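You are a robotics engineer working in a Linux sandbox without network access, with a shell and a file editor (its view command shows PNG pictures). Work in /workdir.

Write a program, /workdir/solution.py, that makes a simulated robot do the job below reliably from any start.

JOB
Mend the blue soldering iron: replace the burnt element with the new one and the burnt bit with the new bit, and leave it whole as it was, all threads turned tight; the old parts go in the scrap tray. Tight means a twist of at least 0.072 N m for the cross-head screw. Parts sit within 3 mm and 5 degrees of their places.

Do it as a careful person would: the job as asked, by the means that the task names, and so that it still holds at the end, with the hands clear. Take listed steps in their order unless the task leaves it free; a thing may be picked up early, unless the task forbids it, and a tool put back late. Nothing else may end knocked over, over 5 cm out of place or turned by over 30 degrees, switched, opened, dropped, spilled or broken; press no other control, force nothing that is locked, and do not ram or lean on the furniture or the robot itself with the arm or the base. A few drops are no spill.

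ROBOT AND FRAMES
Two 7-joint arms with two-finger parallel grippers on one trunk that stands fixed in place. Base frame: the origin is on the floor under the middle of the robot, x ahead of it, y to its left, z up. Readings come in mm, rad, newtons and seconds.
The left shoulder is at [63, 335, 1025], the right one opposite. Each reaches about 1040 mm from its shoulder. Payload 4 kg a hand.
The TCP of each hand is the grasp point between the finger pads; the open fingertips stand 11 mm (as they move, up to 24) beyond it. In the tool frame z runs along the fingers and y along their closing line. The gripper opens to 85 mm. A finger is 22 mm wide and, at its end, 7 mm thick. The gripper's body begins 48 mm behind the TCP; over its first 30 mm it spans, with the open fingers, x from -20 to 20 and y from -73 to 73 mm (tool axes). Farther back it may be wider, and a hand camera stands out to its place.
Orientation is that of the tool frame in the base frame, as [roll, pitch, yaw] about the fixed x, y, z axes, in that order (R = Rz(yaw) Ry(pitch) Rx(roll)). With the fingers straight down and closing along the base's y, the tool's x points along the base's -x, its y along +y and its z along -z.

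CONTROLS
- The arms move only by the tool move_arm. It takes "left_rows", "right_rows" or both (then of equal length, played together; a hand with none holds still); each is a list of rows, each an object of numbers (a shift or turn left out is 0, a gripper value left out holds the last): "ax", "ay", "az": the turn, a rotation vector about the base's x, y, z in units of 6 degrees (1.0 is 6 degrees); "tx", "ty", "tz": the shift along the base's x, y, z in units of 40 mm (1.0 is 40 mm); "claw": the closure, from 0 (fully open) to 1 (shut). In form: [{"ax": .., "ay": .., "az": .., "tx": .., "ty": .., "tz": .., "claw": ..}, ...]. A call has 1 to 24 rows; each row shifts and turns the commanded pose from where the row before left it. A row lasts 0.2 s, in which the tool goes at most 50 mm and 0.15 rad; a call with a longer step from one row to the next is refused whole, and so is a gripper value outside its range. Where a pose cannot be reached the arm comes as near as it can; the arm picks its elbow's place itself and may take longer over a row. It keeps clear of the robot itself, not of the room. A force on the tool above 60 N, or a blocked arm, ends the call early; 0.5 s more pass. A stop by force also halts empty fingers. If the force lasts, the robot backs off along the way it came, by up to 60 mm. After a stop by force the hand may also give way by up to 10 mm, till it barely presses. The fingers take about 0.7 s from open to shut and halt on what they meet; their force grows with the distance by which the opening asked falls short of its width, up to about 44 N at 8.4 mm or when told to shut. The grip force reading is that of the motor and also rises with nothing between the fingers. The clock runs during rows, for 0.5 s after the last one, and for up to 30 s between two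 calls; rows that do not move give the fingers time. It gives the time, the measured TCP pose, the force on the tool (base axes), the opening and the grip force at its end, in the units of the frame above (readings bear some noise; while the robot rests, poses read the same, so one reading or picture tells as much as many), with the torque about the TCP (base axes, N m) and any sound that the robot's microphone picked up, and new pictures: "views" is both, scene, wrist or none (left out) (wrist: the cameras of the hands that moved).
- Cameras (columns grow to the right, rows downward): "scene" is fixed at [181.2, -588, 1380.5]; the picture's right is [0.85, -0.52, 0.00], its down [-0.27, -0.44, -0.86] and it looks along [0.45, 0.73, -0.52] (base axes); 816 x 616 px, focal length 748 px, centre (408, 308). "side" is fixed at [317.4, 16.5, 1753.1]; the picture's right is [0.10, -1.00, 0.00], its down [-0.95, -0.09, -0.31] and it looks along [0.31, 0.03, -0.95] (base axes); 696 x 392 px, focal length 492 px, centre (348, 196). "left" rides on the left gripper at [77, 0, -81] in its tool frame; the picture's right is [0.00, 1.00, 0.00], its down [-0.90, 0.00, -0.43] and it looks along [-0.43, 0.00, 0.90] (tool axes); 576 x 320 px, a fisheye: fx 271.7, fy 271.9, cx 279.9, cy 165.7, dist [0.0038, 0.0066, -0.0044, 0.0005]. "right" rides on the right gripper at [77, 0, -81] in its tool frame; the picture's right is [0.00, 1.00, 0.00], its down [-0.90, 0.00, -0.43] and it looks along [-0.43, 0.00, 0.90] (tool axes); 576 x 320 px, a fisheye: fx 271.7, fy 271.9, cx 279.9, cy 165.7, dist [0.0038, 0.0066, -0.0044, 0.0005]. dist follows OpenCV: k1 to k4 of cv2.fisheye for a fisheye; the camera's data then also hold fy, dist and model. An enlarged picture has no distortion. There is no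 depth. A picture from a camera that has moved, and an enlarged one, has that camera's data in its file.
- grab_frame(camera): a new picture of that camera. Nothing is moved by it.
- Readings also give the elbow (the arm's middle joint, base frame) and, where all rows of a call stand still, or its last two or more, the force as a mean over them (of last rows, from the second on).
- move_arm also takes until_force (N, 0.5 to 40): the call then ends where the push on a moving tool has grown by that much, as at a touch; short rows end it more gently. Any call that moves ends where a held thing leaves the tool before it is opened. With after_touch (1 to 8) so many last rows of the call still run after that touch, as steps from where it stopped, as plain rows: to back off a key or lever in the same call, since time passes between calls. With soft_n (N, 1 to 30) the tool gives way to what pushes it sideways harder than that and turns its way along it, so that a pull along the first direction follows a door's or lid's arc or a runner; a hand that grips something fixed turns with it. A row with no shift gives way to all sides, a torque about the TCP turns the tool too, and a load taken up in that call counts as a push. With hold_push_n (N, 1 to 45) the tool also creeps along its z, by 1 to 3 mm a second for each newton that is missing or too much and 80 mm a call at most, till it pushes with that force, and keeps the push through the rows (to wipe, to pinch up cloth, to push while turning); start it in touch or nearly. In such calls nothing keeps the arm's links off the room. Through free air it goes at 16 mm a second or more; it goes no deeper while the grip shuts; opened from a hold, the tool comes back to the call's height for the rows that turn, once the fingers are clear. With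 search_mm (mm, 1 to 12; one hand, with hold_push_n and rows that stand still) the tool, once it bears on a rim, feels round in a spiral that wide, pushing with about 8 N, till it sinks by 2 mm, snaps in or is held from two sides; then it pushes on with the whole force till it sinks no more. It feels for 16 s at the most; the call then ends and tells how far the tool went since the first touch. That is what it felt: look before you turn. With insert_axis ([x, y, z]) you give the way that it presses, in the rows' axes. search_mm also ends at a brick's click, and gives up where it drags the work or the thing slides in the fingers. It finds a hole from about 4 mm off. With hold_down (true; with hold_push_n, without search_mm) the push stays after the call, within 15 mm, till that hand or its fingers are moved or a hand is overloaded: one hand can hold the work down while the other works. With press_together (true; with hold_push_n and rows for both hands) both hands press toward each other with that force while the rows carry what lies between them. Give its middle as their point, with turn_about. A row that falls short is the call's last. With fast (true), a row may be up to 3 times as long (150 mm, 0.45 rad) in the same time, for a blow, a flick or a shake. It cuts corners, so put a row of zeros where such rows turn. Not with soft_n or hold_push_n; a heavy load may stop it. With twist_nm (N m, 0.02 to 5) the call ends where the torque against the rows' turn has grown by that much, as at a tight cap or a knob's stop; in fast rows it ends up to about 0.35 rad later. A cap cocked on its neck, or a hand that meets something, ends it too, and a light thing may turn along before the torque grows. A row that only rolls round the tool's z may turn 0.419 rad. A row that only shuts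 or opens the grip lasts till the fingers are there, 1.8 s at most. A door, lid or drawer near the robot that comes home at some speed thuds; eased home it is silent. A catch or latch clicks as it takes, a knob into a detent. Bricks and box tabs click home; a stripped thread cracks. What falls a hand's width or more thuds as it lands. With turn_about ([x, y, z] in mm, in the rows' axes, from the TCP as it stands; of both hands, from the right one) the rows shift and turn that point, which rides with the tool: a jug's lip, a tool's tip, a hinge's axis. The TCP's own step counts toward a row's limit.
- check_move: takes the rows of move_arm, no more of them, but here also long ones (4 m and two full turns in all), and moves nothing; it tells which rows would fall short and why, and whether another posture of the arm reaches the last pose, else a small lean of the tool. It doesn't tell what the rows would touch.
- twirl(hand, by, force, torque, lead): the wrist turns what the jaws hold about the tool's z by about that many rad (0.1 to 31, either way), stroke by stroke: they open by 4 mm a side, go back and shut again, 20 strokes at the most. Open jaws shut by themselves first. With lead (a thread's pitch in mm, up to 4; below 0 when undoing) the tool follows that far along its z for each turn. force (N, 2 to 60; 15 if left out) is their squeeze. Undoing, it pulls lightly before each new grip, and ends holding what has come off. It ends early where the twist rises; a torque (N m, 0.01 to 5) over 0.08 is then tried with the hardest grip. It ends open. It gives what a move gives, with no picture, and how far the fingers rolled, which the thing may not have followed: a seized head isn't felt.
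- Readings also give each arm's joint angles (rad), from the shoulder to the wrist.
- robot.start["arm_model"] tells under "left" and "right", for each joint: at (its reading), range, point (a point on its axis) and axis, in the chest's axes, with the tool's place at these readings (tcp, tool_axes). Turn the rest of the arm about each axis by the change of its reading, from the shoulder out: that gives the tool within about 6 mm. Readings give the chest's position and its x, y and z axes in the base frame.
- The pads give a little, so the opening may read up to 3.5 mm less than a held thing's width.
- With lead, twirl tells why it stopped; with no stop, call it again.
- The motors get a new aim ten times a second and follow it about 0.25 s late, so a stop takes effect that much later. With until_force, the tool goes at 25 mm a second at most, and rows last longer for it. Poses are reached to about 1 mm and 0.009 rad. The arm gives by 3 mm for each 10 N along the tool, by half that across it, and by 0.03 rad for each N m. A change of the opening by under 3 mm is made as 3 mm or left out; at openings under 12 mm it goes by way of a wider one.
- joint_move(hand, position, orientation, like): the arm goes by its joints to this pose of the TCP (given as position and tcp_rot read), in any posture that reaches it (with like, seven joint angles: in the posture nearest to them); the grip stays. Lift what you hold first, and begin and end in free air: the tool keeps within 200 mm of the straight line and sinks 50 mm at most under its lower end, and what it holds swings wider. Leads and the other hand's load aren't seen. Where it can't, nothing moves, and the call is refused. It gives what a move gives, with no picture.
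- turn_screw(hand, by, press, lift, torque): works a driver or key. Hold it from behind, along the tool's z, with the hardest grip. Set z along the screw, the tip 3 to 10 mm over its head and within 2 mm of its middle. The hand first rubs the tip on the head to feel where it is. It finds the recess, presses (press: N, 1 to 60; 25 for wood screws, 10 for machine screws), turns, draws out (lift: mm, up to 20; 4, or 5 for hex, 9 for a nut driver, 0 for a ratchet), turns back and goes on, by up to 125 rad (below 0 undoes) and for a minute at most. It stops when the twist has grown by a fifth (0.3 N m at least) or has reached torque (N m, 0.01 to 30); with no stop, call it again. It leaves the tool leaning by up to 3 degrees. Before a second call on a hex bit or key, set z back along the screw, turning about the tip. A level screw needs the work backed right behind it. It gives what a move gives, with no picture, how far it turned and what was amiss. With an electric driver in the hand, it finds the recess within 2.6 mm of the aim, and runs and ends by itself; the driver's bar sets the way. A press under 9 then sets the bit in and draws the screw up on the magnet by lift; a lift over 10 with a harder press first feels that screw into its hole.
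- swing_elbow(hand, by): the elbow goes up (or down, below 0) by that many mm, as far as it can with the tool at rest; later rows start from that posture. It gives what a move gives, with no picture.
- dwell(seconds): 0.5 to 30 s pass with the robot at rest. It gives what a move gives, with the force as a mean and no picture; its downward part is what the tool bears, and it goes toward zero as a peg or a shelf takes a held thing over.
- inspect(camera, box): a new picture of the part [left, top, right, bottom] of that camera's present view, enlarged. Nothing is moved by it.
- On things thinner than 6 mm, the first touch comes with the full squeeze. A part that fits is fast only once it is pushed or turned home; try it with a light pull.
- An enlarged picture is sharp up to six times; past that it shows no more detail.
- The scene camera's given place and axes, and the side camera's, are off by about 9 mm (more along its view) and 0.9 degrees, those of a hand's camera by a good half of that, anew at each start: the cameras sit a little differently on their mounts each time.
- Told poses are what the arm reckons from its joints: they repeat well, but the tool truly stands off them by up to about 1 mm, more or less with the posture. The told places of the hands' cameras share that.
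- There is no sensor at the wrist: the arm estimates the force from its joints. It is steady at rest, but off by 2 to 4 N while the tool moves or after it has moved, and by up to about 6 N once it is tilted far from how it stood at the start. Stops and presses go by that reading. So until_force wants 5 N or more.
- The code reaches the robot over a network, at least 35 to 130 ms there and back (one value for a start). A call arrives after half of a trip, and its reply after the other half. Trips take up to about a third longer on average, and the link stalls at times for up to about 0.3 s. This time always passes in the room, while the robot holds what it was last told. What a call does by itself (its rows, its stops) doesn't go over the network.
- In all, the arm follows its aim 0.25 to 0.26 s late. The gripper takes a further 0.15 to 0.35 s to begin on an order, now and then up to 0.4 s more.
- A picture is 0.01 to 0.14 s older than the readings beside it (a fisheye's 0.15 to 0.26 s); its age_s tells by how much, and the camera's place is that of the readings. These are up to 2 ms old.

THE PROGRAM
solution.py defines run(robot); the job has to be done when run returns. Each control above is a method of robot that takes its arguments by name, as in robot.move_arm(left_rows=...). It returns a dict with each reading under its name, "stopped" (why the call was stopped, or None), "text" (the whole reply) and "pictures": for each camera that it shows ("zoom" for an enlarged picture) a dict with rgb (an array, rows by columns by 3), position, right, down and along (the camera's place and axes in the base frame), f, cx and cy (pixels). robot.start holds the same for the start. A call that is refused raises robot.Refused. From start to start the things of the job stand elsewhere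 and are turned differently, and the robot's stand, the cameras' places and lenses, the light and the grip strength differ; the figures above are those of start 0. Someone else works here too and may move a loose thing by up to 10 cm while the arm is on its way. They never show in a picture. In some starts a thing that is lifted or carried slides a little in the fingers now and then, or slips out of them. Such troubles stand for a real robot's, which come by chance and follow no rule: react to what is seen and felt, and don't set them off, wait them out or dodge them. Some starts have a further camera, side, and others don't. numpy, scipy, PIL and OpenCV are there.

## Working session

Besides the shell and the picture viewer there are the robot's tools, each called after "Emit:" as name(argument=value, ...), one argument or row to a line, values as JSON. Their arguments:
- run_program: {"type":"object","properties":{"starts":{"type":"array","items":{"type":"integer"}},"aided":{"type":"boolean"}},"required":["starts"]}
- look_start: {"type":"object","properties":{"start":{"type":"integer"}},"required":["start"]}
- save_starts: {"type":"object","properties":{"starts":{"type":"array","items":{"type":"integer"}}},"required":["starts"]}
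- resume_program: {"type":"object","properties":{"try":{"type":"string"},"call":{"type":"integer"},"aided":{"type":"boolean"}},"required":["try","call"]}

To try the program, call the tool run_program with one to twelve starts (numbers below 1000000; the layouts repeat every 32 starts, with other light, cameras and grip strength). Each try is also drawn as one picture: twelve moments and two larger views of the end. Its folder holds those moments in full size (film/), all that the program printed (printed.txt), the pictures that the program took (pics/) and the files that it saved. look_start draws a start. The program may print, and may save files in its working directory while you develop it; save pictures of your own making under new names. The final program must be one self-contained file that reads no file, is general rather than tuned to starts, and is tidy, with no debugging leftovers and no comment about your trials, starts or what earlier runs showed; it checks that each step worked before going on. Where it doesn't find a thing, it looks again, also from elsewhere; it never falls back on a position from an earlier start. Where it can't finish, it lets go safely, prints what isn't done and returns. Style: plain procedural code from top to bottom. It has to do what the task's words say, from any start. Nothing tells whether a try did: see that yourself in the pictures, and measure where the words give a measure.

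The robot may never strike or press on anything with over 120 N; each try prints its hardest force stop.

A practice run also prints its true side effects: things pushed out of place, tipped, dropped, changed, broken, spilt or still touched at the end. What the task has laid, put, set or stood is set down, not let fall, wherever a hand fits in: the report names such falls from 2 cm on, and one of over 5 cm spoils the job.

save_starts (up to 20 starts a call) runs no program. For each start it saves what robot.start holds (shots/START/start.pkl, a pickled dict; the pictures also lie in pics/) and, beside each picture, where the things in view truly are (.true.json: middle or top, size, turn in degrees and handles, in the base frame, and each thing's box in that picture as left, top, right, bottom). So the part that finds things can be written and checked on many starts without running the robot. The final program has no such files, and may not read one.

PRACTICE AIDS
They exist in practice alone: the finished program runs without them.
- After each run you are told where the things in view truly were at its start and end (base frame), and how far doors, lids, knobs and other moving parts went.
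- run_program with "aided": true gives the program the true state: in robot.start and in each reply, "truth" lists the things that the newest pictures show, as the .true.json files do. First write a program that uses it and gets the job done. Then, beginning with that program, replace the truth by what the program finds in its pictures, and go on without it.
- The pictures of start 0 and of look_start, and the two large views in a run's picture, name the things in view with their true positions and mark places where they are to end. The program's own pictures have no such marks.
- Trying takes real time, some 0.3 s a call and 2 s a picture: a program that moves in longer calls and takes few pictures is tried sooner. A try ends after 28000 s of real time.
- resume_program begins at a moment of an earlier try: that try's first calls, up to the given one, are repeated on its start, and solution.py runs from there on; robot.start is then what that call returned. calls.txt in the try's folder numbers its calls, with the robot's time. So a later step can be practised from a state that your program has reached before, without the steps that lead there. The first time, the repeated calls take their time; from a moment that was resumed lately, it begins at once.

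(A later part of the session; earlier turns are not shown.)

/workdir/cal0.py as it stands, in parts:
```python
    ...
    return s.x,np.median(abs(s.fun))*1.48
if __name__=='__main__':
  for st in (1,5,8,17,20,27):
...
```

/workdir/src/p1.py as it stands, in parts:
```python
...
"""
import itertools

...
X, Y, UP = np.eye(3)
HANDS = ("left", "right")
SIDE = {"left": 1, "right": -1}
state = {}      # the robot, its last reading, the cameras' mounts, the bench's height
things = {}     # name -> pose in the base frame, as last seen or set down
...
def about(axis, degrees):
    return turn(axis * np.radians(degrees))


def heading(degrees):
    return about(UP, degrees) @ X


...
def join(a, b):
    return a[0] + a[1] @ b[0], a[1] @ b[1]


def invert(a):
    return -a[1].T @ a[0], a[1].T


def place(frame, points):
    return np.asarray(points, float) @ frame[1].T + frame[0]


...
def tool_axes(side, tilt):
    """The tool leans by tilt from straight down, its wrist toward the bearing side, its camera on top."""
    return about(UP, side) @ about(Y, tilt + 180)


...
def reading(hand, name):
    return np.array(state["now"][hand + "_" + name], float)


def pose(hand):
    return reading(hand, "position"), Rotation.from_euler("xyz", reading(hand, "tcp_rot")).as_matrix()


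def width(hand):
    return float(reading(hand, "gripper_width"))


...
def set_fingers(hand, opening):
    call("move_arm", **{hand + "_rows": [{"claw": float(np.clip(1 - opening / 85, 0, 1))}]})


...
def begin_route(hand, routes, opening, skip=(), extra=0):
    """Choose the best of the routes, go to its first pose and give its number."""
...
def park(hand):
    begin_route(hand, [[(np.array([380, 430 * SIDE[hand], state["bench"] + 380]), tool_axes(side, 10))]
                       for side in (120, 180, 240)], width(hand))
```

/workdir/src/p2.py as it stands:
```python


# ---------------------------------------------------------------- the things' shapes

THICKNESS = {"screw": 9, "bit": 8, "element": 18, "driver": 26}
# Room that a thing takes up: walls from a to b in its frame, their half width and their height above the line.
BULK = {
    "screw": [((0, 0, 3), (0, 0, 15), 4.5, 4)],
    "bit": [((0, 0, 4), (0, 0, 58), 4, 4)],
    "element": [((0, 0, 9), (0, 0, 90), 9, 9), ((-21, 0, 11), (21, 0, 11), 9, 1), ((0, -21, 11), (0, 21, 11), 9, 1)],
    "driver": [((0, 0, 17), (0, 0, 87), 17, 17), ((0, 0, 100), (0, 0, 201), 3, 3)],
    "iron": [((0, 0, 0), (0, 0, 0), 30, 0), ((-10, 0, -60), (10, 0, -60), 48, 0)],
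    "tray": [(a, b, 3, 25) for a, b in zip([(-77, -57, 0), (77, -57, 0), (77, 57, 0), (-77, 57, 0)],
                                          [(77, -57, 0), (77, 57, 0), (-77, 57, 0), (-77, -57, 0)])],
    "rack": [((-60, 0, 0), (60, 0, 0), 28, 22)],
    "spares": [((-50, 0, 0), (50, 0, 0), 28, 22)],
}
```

View /workdir/tmp/a.png

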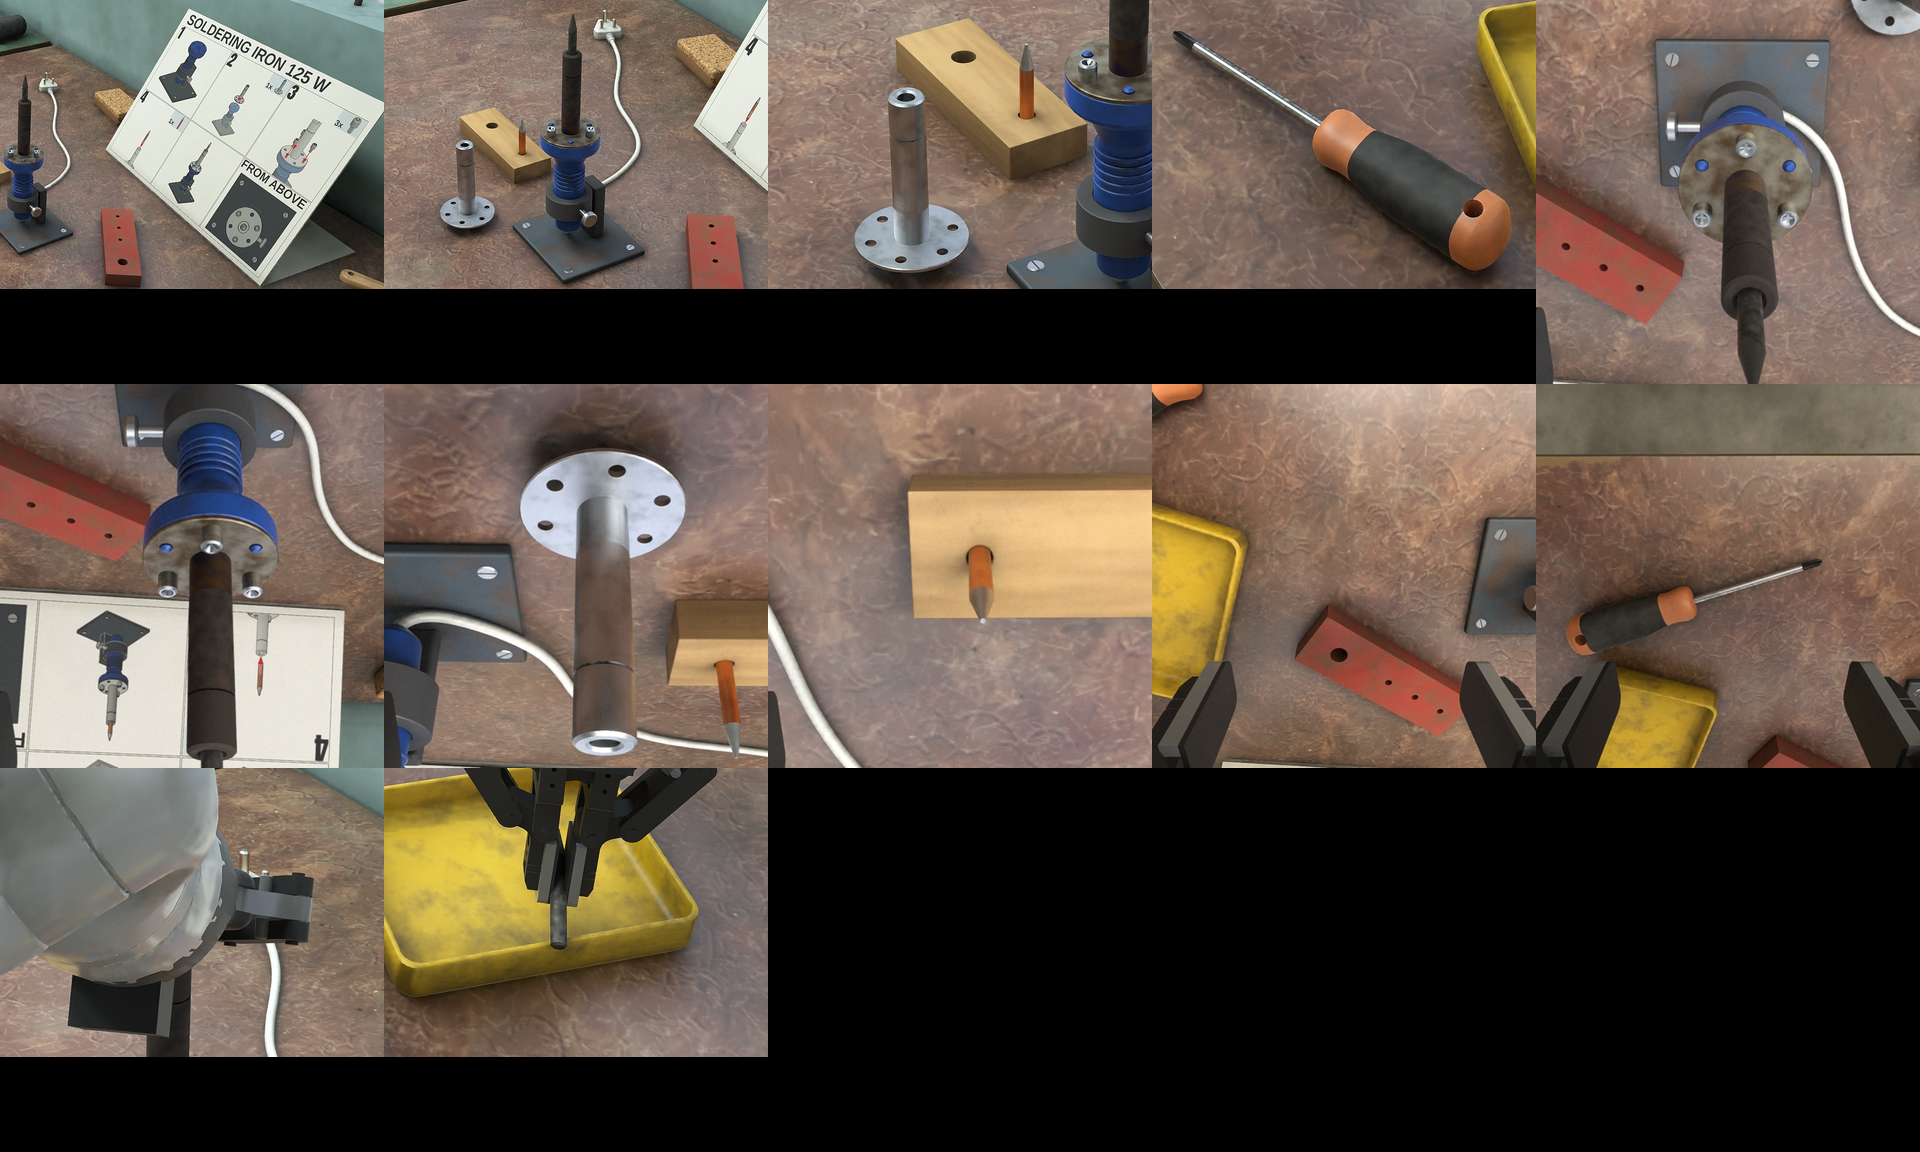

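```bash
cd /workdir && sed -i 's/^import itertools$/import itertools\nimport time/' src/p1.py && cat > src/p3.py <<'EOF'


# ---------------------------------------------------------------- pictures

MOUNT = np.array([77.0, 0, -81]), about(Y, -25.42) @ about(UP, 90)


def snap(hand, box):
    """An enlarged picture from a hand's camera, taken at rest."""
    time.sleep(0.3)
    picture = call("inspect", camera=hand, box=[int(v) for v in box])["pictures"]["zoom"]
    axes = Rotation.from_matrix(np.array([picture[k] for k in ("right", "down", "along")]).T).as_matrix()
    return {"hand": hand, "tool": join((np.array(picture["position"]), axes), invert(MOUNT)), "opening": width(hand),
            "f": picture["f"], "centre": np.array([picture["cx"], picture["cy"]]) - 0.5, "rgb": picture["rgb"]}


def look(hand, point, reach):
    """A picture of all that lies within reach of a point."""
    seen = place(invert(join(pose(hand), state["mounts"][hand])), point)
    aside = np.hypot(*seen[:2]) + 1e-6
    middle = 272 * np.arctan2(aside, seen[2]) * seen[:2] / aside + (280, 166)
    half = np.clip(272 * reach / np.linalg.norm(seen), 27, 159)
    middle = np.clip(middle, (half + 90, half), (470 - half, 320 - half))
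    return snap(hand, np.r_[middle - half, middle + half])


def camera(view):
    return join(view["tool"], state["mounts"][view["hand"]])


def project(view, points):
    seen = place(invert(camera(view)), points)
    return seen[..., :2] / np.maximum(seen[..., 2:], 1) * view["f"] + view["centre"]


def rays(view, pixels):
    return np.concatenate([(pixels - view["centre"]) / view["f"], np.ones_like(pixels[..., :1])], -1) @ camera(view)[1].T
EOF
cat > src/dev.py <<'EOF'


# ================= development only
import pickle
np.set_printoptions(precision=2, suppress=True, linewidth=200)
TRUE = {}
LOG = []
_call = call
def call(name, **args):
    r = _call(name, **args)
    state['calls'] = state.get('calls', 0) + 1
    seen = {}
    for t in r.get('truth') or []:
        seen.setdefault(t['name'], []).append(t)
    TRUE.update(seen)
    if r.get('stopped'): print('   STOP', state['calls'], name, r['stopped'][:110])
    extra = [l for l in r['text'].split('\n') if not l.startswith(('left_', 'right_', 'chest', 'time_s', 'stopped', 'truth', 'left joints', 'right joints')) and l.strip()]
    if extra and name not in ('inspect', 'grab_frame'): print('   TEXT', name, [e[:200] for e in extra])
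    return r
_snap = snap
def snap(hand, box):
    v = _snap(hand, box)
    v['n'] = state['calls']; v['tag'] = state.get('tag'); v['true'] = {k: list(t) for k, t in TRUE.items()}
    v['things'] = dict(things); v['held'] = dict(held)
    LOG.append(v)
    return v
def say(tag, h):
    print(tag, 'c', state['calls'], 't', state['now']['time_s'], h, pose(h)[0], 'F', reading(h, 'wrist_force'), 'M', reading(h, 'moment'), 'w', width(h), 'q', reading(h, 'joint angles'))
def dump():
    keys = ('hand', 'tool', 'opening', 'f', 'centre', 'rgb', 'n', 'tag', 'true', 'things', 'held')
    pickle.dump(dict(views=[{k: v[k] for k in keys} for v in LOG], true=TRUE, state={k: v for k, v in state.items() if k not in ('robot', 'now')},
                     now={k: v for k, v in state['now'].items() if k != 'pictures'}, things=things, held=held), open('D.pkl', 'wb'))
_log = open('log.txt', 'w')
def print(*a, **k):
    _log.write(' '.join(str(v) for v in a) + '\n'); _log.flush()
def nearest(name, xy):
    return min(TRUE[name], key=lambda t: np.hypot(*(np.array(t['centre'][:2]) - xy[:2])))
EOF
cat > e.py <<'EOF'
SURVEY=((600,250,1100,170,5),(500,230,1080,170,30),(580,330,1080,90,25),(560,260,1090,20,0))
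def at(h,tag,point,reach,sides,tilt,back,opening=85):
    point=np.array(point,float)
    try:
        begin_route(h,[[(point-tool_axes(s,tilt)[:,2]*back,tool_axes(s,tilt))] for s in sides],opening)
    except Failed as e:
        print(tag,e); return
    state['tag']=tag; say(tag,h); look(h,point,reach)
def run(robot):
    state.update(robot=robot, now=robot.start, arms=robot.start['arm_model'], bench=740., mounts={h:MOUNT for h in HANDS},calls=0)
    for t in robot.start['truth']: TRUE.setdefault(t['name'],[]).append(t)
    for h in HANDS:
        for x,y,z,side,tilt in SURVEY:
            begin_route(h,[[(np.array([x,y*SIDE[h],z],float),tool_axes(side*SIDE[h],tilt))]],85)
            state['tag']='survey'; snap(h,(120,0,440,320))
        park(h)
        state['tag']='open'; snap(h,(130,180,430,320))
        set_fingers(h,8); state['tag']='shut'; snap(h,(230,180,330,280)); set_fingers(h,85)
    print(TRUE)
    C=lambda n:np.array(TRUE[n][0]['centre'],float)
    I=np.eye(3)
    iron=np.r_[C('burnt element')[:2],879]
    things.update({'iron':(iron,I),'old element':(iron-UP*10,I),'old bit':(iron+UP*67,I),'new element':(np.r_[C('new element')[:2],740],I),'new bit':(C('new bit')-UP*31,I)})
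    h='right'
    at(h,'old bit',iron+UP*95,60,range(180,260,20),75,70)
    at(h,'iron screw',iron+(-22,0,10),45,[180,200],70,60)
    at(h,'iron screw2',iron+22*heading(-60)+UP*10,45,[-60,-80],70,60)
    if 'cross screwdriver' in TRUE:
        d=TRUE['cross screwdriver'][0]
        at(h,'driver',d['centre'],125,[d['yaw'],d['yaw']+180],0,130)
        at(h,'driver2',d['centre'],115,[d['yaw']+90,d['yaw']+270],25,130)
        for s in(-50,50): at(h,'driver3',d['centre']+s*heading(d['yaw']),62,[d['yaw']+90,d['yaw']+270],25,70)
    if 'screw block' in TRUE: at(h,'rack',C('screw block')+UP*11,95,range(160,260,20),55,110)
    at(h,'tray',TRUE['iron scrap'][0]['top'],125,range(160,260,20),25,170)
    park(h)
    h='left'
    at(h,'iron top',iron+UP*5,45,[180,160,140],10,170)
    at(h,'element',C('new element'),75,range(60,200,20),60,100)
    at(h,'element top',C('new element'),75,range(60,200,20),15,130)
    at(h,'bit',C('new bit'),95,range(60,200,20),60,90)
    dump()
EOF
python - <<'EOF'
exec(open('/workdir/src/p1.py').read()+open('/workdir/src/p3.py').read()); print(MOUNT[1].T)
EOF
cat src/p1.py src/p2.py src/p3.py src/dev.py e.py > solution.py
```

```text
[[ 2.00547470e-16  1.00000000e+00  9.53127423e-17]
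 [-9.03185511e-01  2.22044605e-16 -4.29250431e-01]
 [-4.29250431e-01  0.00000000e+00  9.03185511e-01]]
```

Emit:
run_program(
  starts=[0,1,7,20],
  aided=true,
)

```text
start 0: the program ran to its end; ended at 133 s after 66 calls; force stops 0; side effects: none; picture: runs/020_start0/film.png
truly, at the start (base frame, mm): new element middle [552.0, 212.0, 789.0], turned 19.0 degrees; new bit middle [655.0, 275.0, 777.0], turned -89.0 degrees; cross-head screw middle [636.0, 101.0, 882.0], turned -90.0 degrees; cross-head screw middle [603.0, 120.0, 882.0], turned -90.0 degrees; burnt element middle [625.0, 120.0, 918.0], turned -90.0 degrees; burnt bit middle [625.0, 120.0, 977.0], turned -90.0 degrees; iron scrap top [656.0, -192.0, 744.0], turned -108.0 degrees
truly, at the end (base frame, mm): new element middle [552.0, 212.0, 789.0], turned 19.0 degrees; new bit middle [655.0, 275.0, 777.0], turned -89.0 degrees; cross-head screw middle [636.0, 101.0, 882.0], turned -90.0 degrees; cross-head screw middle [603.0, 120.0, 882.0], turned -90.0 degrees; burnt element middle [625.0, 120.0, 918.0], turned -90.0 degrees; burnt bit middle [625.0, 120.0, 977.0], turned -90.0 degrees; iron scrap top [656.0, -192.0, 744.0], turned -108.0 degrees; spares block middle [654.0, 320.0, 751.0], turned -89.0 degrees; white mains cord middle [792.0, 292.0, 745.0]; white mains plug middle [944.0, 536.0, 758.0], turned -110.0 degrees; screw block middle [726.0, -1.0, 751.0], turned -124.0 degrees; sanding block middle [1015.0, 370.0, 755.0], turned -100.0 degrees; leaflet middle [965.0, 31.0, 873.0], turned -96.0 degrees

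start 1: the program ran to its end; ended at 121 s after 64 calls; force stops 0; side effects: none; picture: runs/020_start1/film.png
truly, at the start (base frame, mm): new element middle [452.0, 423.0, 760.0], turned 107.0 degrees; new bit middle [620.0, 376.0, 777.0], turned -55.0 degrees; cross-head screw middle [586.0, 101.0, 882.0], turned -90.0 degrees; cross-head screw middle [586.0, 139.0, 882.0], turned -90.0 degrees; cross-head screw middle [553.0, 120.0, 882.0], turned -90.0 degrees; burnt element middle [575.0, 120.0, 918.0], turned -90.0 degrees; burnt bit middle [575.0, 120.0, 977.0], turned -90.0 degrees; iron scrap top [585.0, -230.0, 744.0], turned -90.0 degrees
truly, at the end (base frame, mm): new element middle [452.0, 423.0, 760.0], turned 107.0 degrees; new bit middle [620.0, 376.0, 777.0], turned -55.0 degrees; cross-head screw middle [586.0, 101.0, 882.0], turned -90.0 degrees; cross-head screw middle [586.0, 139.0, 882.0], turned -90.0 degrees; cross-head screw middle [553.0, 120.0, 882.0], turned -90.0 degrees; burnt element middle [575.0, 120.0, 918.0], turned -90.0 degrees; burnt bit middle [575.0, 120.0, 977.0], turned -90.0 degrees; iron scrap top [585.0, -230.0, 744.0], turned -90.0 degrees; spares block middle [594.0, 413.0, 751.0], turned -55.0 degrees; white mains cord middle [742.0, 292.0, 745.0]; white mains plug middle [894.0, 536.0, 758.0], turned -110.0 degrees; sanding block middle [965.0, 370.0, 755.0], turned -100.0 degrees

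start 7: the program ran to its end; ended at 145 s after 72 calls; force stops 0; side effects: none; picture: runs/020_start7/film.png
truly, at the start (base frame, mm): new element middle [518.0, 376.0, 789.0], turned -45.0 degrees; new bit middle [530.0, 257.0, 777.0], turned -117.0 degrees; cross-head screw middle [636.0, 89.0, 882.0], turned -90.0 degrees; cross-head screw middle [603.0, 70.0, 882.0], turned -90.0 degrees; burnt element middle [625.0, 70.0, 918.0], turned -90.0 degrees; burnt bit middle [625.0, 70.0, 977.0], turned -90.0 degrees; iron scrap top [652.0, -319.0, 744.0], turned -98.0 degrees
truly, at the end (base frame, mm): new element middle [461.0, 413.0, 760.0], turned -159.0 degrees; new bit middle [530.0, 257.0, 777.0], turned -117.0 degrees; cross-head screw middle [636.0, 89.0, 882.0], turned -90.0 degrees; cross-head screw middle [603.0, 70.0, 882.0], turned -90.0 degrees; burnt element middle [625.0, 70.0, 918.0], turned -90.0 degrees; burnt bit middle [625.0, 70.0, 977.0], turned -90.0 degrees; iron scrap top [652.0, -319.0, 744.0], turned -98.0 degrees; spares block middle [550.0, 297.0, 751.0], turned -117.0 degrees; white mains cord middle [792.0, 242.0, 745.0]

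start 20: the program ran to its end; ended at 160 s after 77 calls; force stops 0; side effects: none; picture: runs/020_start20/film.png
truly, at the start (base frame, mm): new element middle [597.0, -95.0, 789.0], turned -93.0 degrees; new bit middle [554.0, 59.0, 777.0], turned -51.0 degrees; cross-head screw middle [636.0, -49.0, 882.0], turned -90.0 degrees; cross-head screw middle [636.0, -11.0, 882.0], turned -90.0 degrees; cross-head screw middle [603.0, -30.0, 882.0], turned -90.0 degrees; burnt element middle [625.0, -30.0, 918.0], turned -90.0 degrees; burnt bit middle [625.0, -30.0, 977.0], turned -90.0 degrees; iron scrap top [703.0, -364.0, 744.0], turned -92.0 degrees; spares block middle [525.0, 94.0, 751.0], turned -51.0 degrees
truly, at the end (base frame, mm): new element middle [597.0, -95.0, 789.0], turned -93.0 degrees; new bit middle [554.0, 59.0, 777.0], turned -51.0 degrees; cross-head screw middle [636.0, -49.0, 882.0], turned -90.0 degrees; cross-head screw middle [636.0, -11.0, 882.0], turned -90.0 degrees; cross-head screw middle [603.0, -30.0, 882.0], turned -90.0 degrees; burnt element middle [625.0, -30.0, 918.0], turned -90.0 degrees; burnt bit middle [625.0, -30.0, 977.0], turned -90.0 degrees; iron scrap top [703.0, -364.0, 744.0], turned -92.0 degrees; spares block middle [525.0, 94.0, 751.0], turned -51.0 degrees; white mains cord middle [792.0, 142.0, 745.0]; cross screwdriver middle [460.0, -138.0, 755.0], turned 106.0 degrees; screw block middle [716.0, -168.0, 751.0], turned -91.0 degrees
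```

```bash
cd /workdir && cut -c1-170 runs/020_start7/log.txt; python - <<'EOF'
import pickle
D=pickle.load(open('runs/020_start7/D.pkl','rb'))
for v in D['views']: print(v['n'],v['tag'],v['hand'],[(t['centre'],t['tilt']) for t in v['true']['new element']])
EOF
cat > sh.py <<'EOF'
import pickle,sys,cv2,numpy as np
def sheet(ims,cols,w,out='tmp/a.png'):
    ims=[cv2.resize(i,(w,int(w*i.shape[0]/i.shape[1])),interpolation=cv2.INTER_AREA if w<i.shape[1] else cv2.INTER_CUBIC) for i in ims]
    h=max(i.shape[0] for i in ims); S=np.zeros((h*((len(ims)+cols-1)//cols),w*cols,3),np.uint8)
    for k,i in enumerate(ims): S[k//cols*h:k//cols*h+i.shape[0],k%cols*w:k%cols*w+w]=i
    cv2.imwrite(out,S[...,::-1])
if __name__=='__main__':
    V=pickle.load(open(sys.argv[1]+'/D.pkl','rb'))['views']
    V=eval('V'+sys.argv[4]) if len(sys.argv)>4 else V
    sheet([cv2.putText(v['rgb'].copy(),'%s %s'%(v['n'],v['tag']),(5,25),0,.8,(0,255,0),2) for v in V],int(sys.argv[2]),int(sys.argv[3]))
EOF
python sh.py runs/020_start7 7 270
```

```text
{'new element': [{'name': 'new element', 'centre': [518.0, 376.0, 789.0], 'size': [60.0, 60.0, 99.0], 'yaw': -45.0, 'tilt': 0, 'foot_top_z': [740.0, 839.0]}], 'new bit': 
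old bit c 29 t 66.0 right [590.9  11.7 992.3] F [ 0.2 -2.4 -2. ] M [-0.04 -0.26 -0.15] w 85.0 q [-0.13  0.73 -0.48  2.04  0.95 -0.8  -0.15]
iron screw c 34 t 75.4 right [549.6  51.  909.3] F [-1.2 -0.2 -1.7] M [ 0.03 -0.4  -0.28] w 85.0 q [ 1.28  0.83  0.51  2.19 -0.47 -0.87 -0.26]
iron screw2 c 40 t 87.5 right [645.6  -4.6 909.2] F [ 0.7 -2.9  0.5] M [ 0.03  0.06 -0.27] w 85.0 q [ 0.23  1.16  0.39  1.06  1.62 -1.66 -0.9 ]
driver c 44 t 93.9 right [ 490.  -146.9  884.3] F [ 0.4 -0.2  1.5] M [ 0.09 -0.08  0.  ] w 85.0 q [ 1.01  0.72  1.    1.7   2.48 -1.11 -1.35]
driver2 c 46 t 98.8 right [ 545.5 -145.   873. ] F [-1.  -0.7 -0.4] M [ 0.31 -0.14 -0.06] w 85.0 q [ 0.48  1.    0.47  0.95  2.71 -1.71 -0.04]
driver3 c 48 t 100.6 right [ 521.2 -196.2  818.8] F [ 0.1  0.9 -1.2] M [0.2  0.06 0.21] w 85.0 q [ 0.46  0.99  0.48  1.2   2.72 -1.5   0.09]
driver3 c 50 t 102.3 right [517.7 -95.5 818.6] F [ 0.8 -1.7  0.3] M [ 0.3   0.02 -0.05] w 85.0 q [ 0.58  1.04  0.46  1.05  2.66 -1.57 -0.09]
rack c 52 t 106.0 right [ 717.5 -164.1  825.9] F [ 0.7  0.5 -0.2] M [-0.25  0.15 -0.12] w 85.0 q [-0.21  0.99 -0.19  1.53  1.77 -0.72 -0.82]
tray c 54 t 109.2 right [ 616.  -381.   898.2] F [ 0.7 -1.3 -1.7] M [ 0.22  0.24 -0.09] w 85.0 q [-0.19  0.67  0.23  1.51  2.45 -1.02 -1.35]
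iron top c 60 t 123.7 left [ 602.5   88.3 1051.2] F [-1.1  1.7 -1.6] M [-0.28 -0.14 -0.03] w 85.0 q [ 0.56  0.58  0.33  1.07 -0.26  1.36  0.45]
element c 64 t 131.4 left [532.7 461.1 838.7] F [-2.   4.5 -4.6] M [-0.89  0.16  0.51] w 85.0 q [-0.92  1.34 -0.75  0.94 -0.09  1.68  2.18]
element top c 66 t 134.2 left [477.8 442.2 885.8] F [-0.7  1.7 -2.6] M [-0.25  0.05  0.05] w 85.0 q [-0.82  0.73 -0.75  1.58  0.3   1.17  2.12]
bit c 71 t 144.4 left [469.7 307.1 821.6] F [-1.6  3.2 -1.1] M [-0.05 -0.24 -0.18] w 85.0 q [-1.22  1.17 -0.81  2.46  0.71 -0.49  0.89]
2 survey left [([518.0, 376.0, 789.0], 0)]
4 survey left [([518.0, 376.0, 789.0], 0)]
6 survey left [([518.0, 376.0, 789.0], 0)]
8 survey left [([518.0, 376.0, 789.0], 0)]
10 open left [([518.0, 376.0, 789.0], 0)]
12 shut left [([518.0, 376.0, 789.0], 0)]
15 survey right [([518.0, 376.0, 789.0], 0)]
17 survey right [([518.0, 376.0, 789.0], 0)]
19 survey right [([518.0, 376.0, 789.0], 0)]
21 survey right [([518.0, 376.0, 789.0], 0)]
23 open right [([518.0, 376.0, 789.0], 0)]
25 shut right [([518.0, 376.0, 789.0], 0)]
30 old bit right [([518.0, 376.0, 789.0], 0)]
35 iron screw right [([518.0, 376.0, 789.0], 0)]
41 iron screw2 right [([518.0, 376.0, 789.0], 0)]
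45 driver right [([518.0, 376.0, 789.0], 0)]
47 driver2 right [([518.0, 376.0, 789.0], 0)]
49 driver3 right [([518.0, 376.0, 789.0], 0)]
51 driver3 right [([518.0, 376.0, 789.0], 0)]
53 rack right [([518.0, 376.0, 789.0], 0)]
55 tray right [([518.0, 376.0, 789.0], 0)]
61 iron top left [([518.0, 376.0, 789.0], 0)]
65 element left [([461.0, 413.0, 760.0], 104)]
67 element top left [([461.0, 413.0, 760.0], 104)]
72 bit left [([461.0, 413.0, 760.0], 104)]
```

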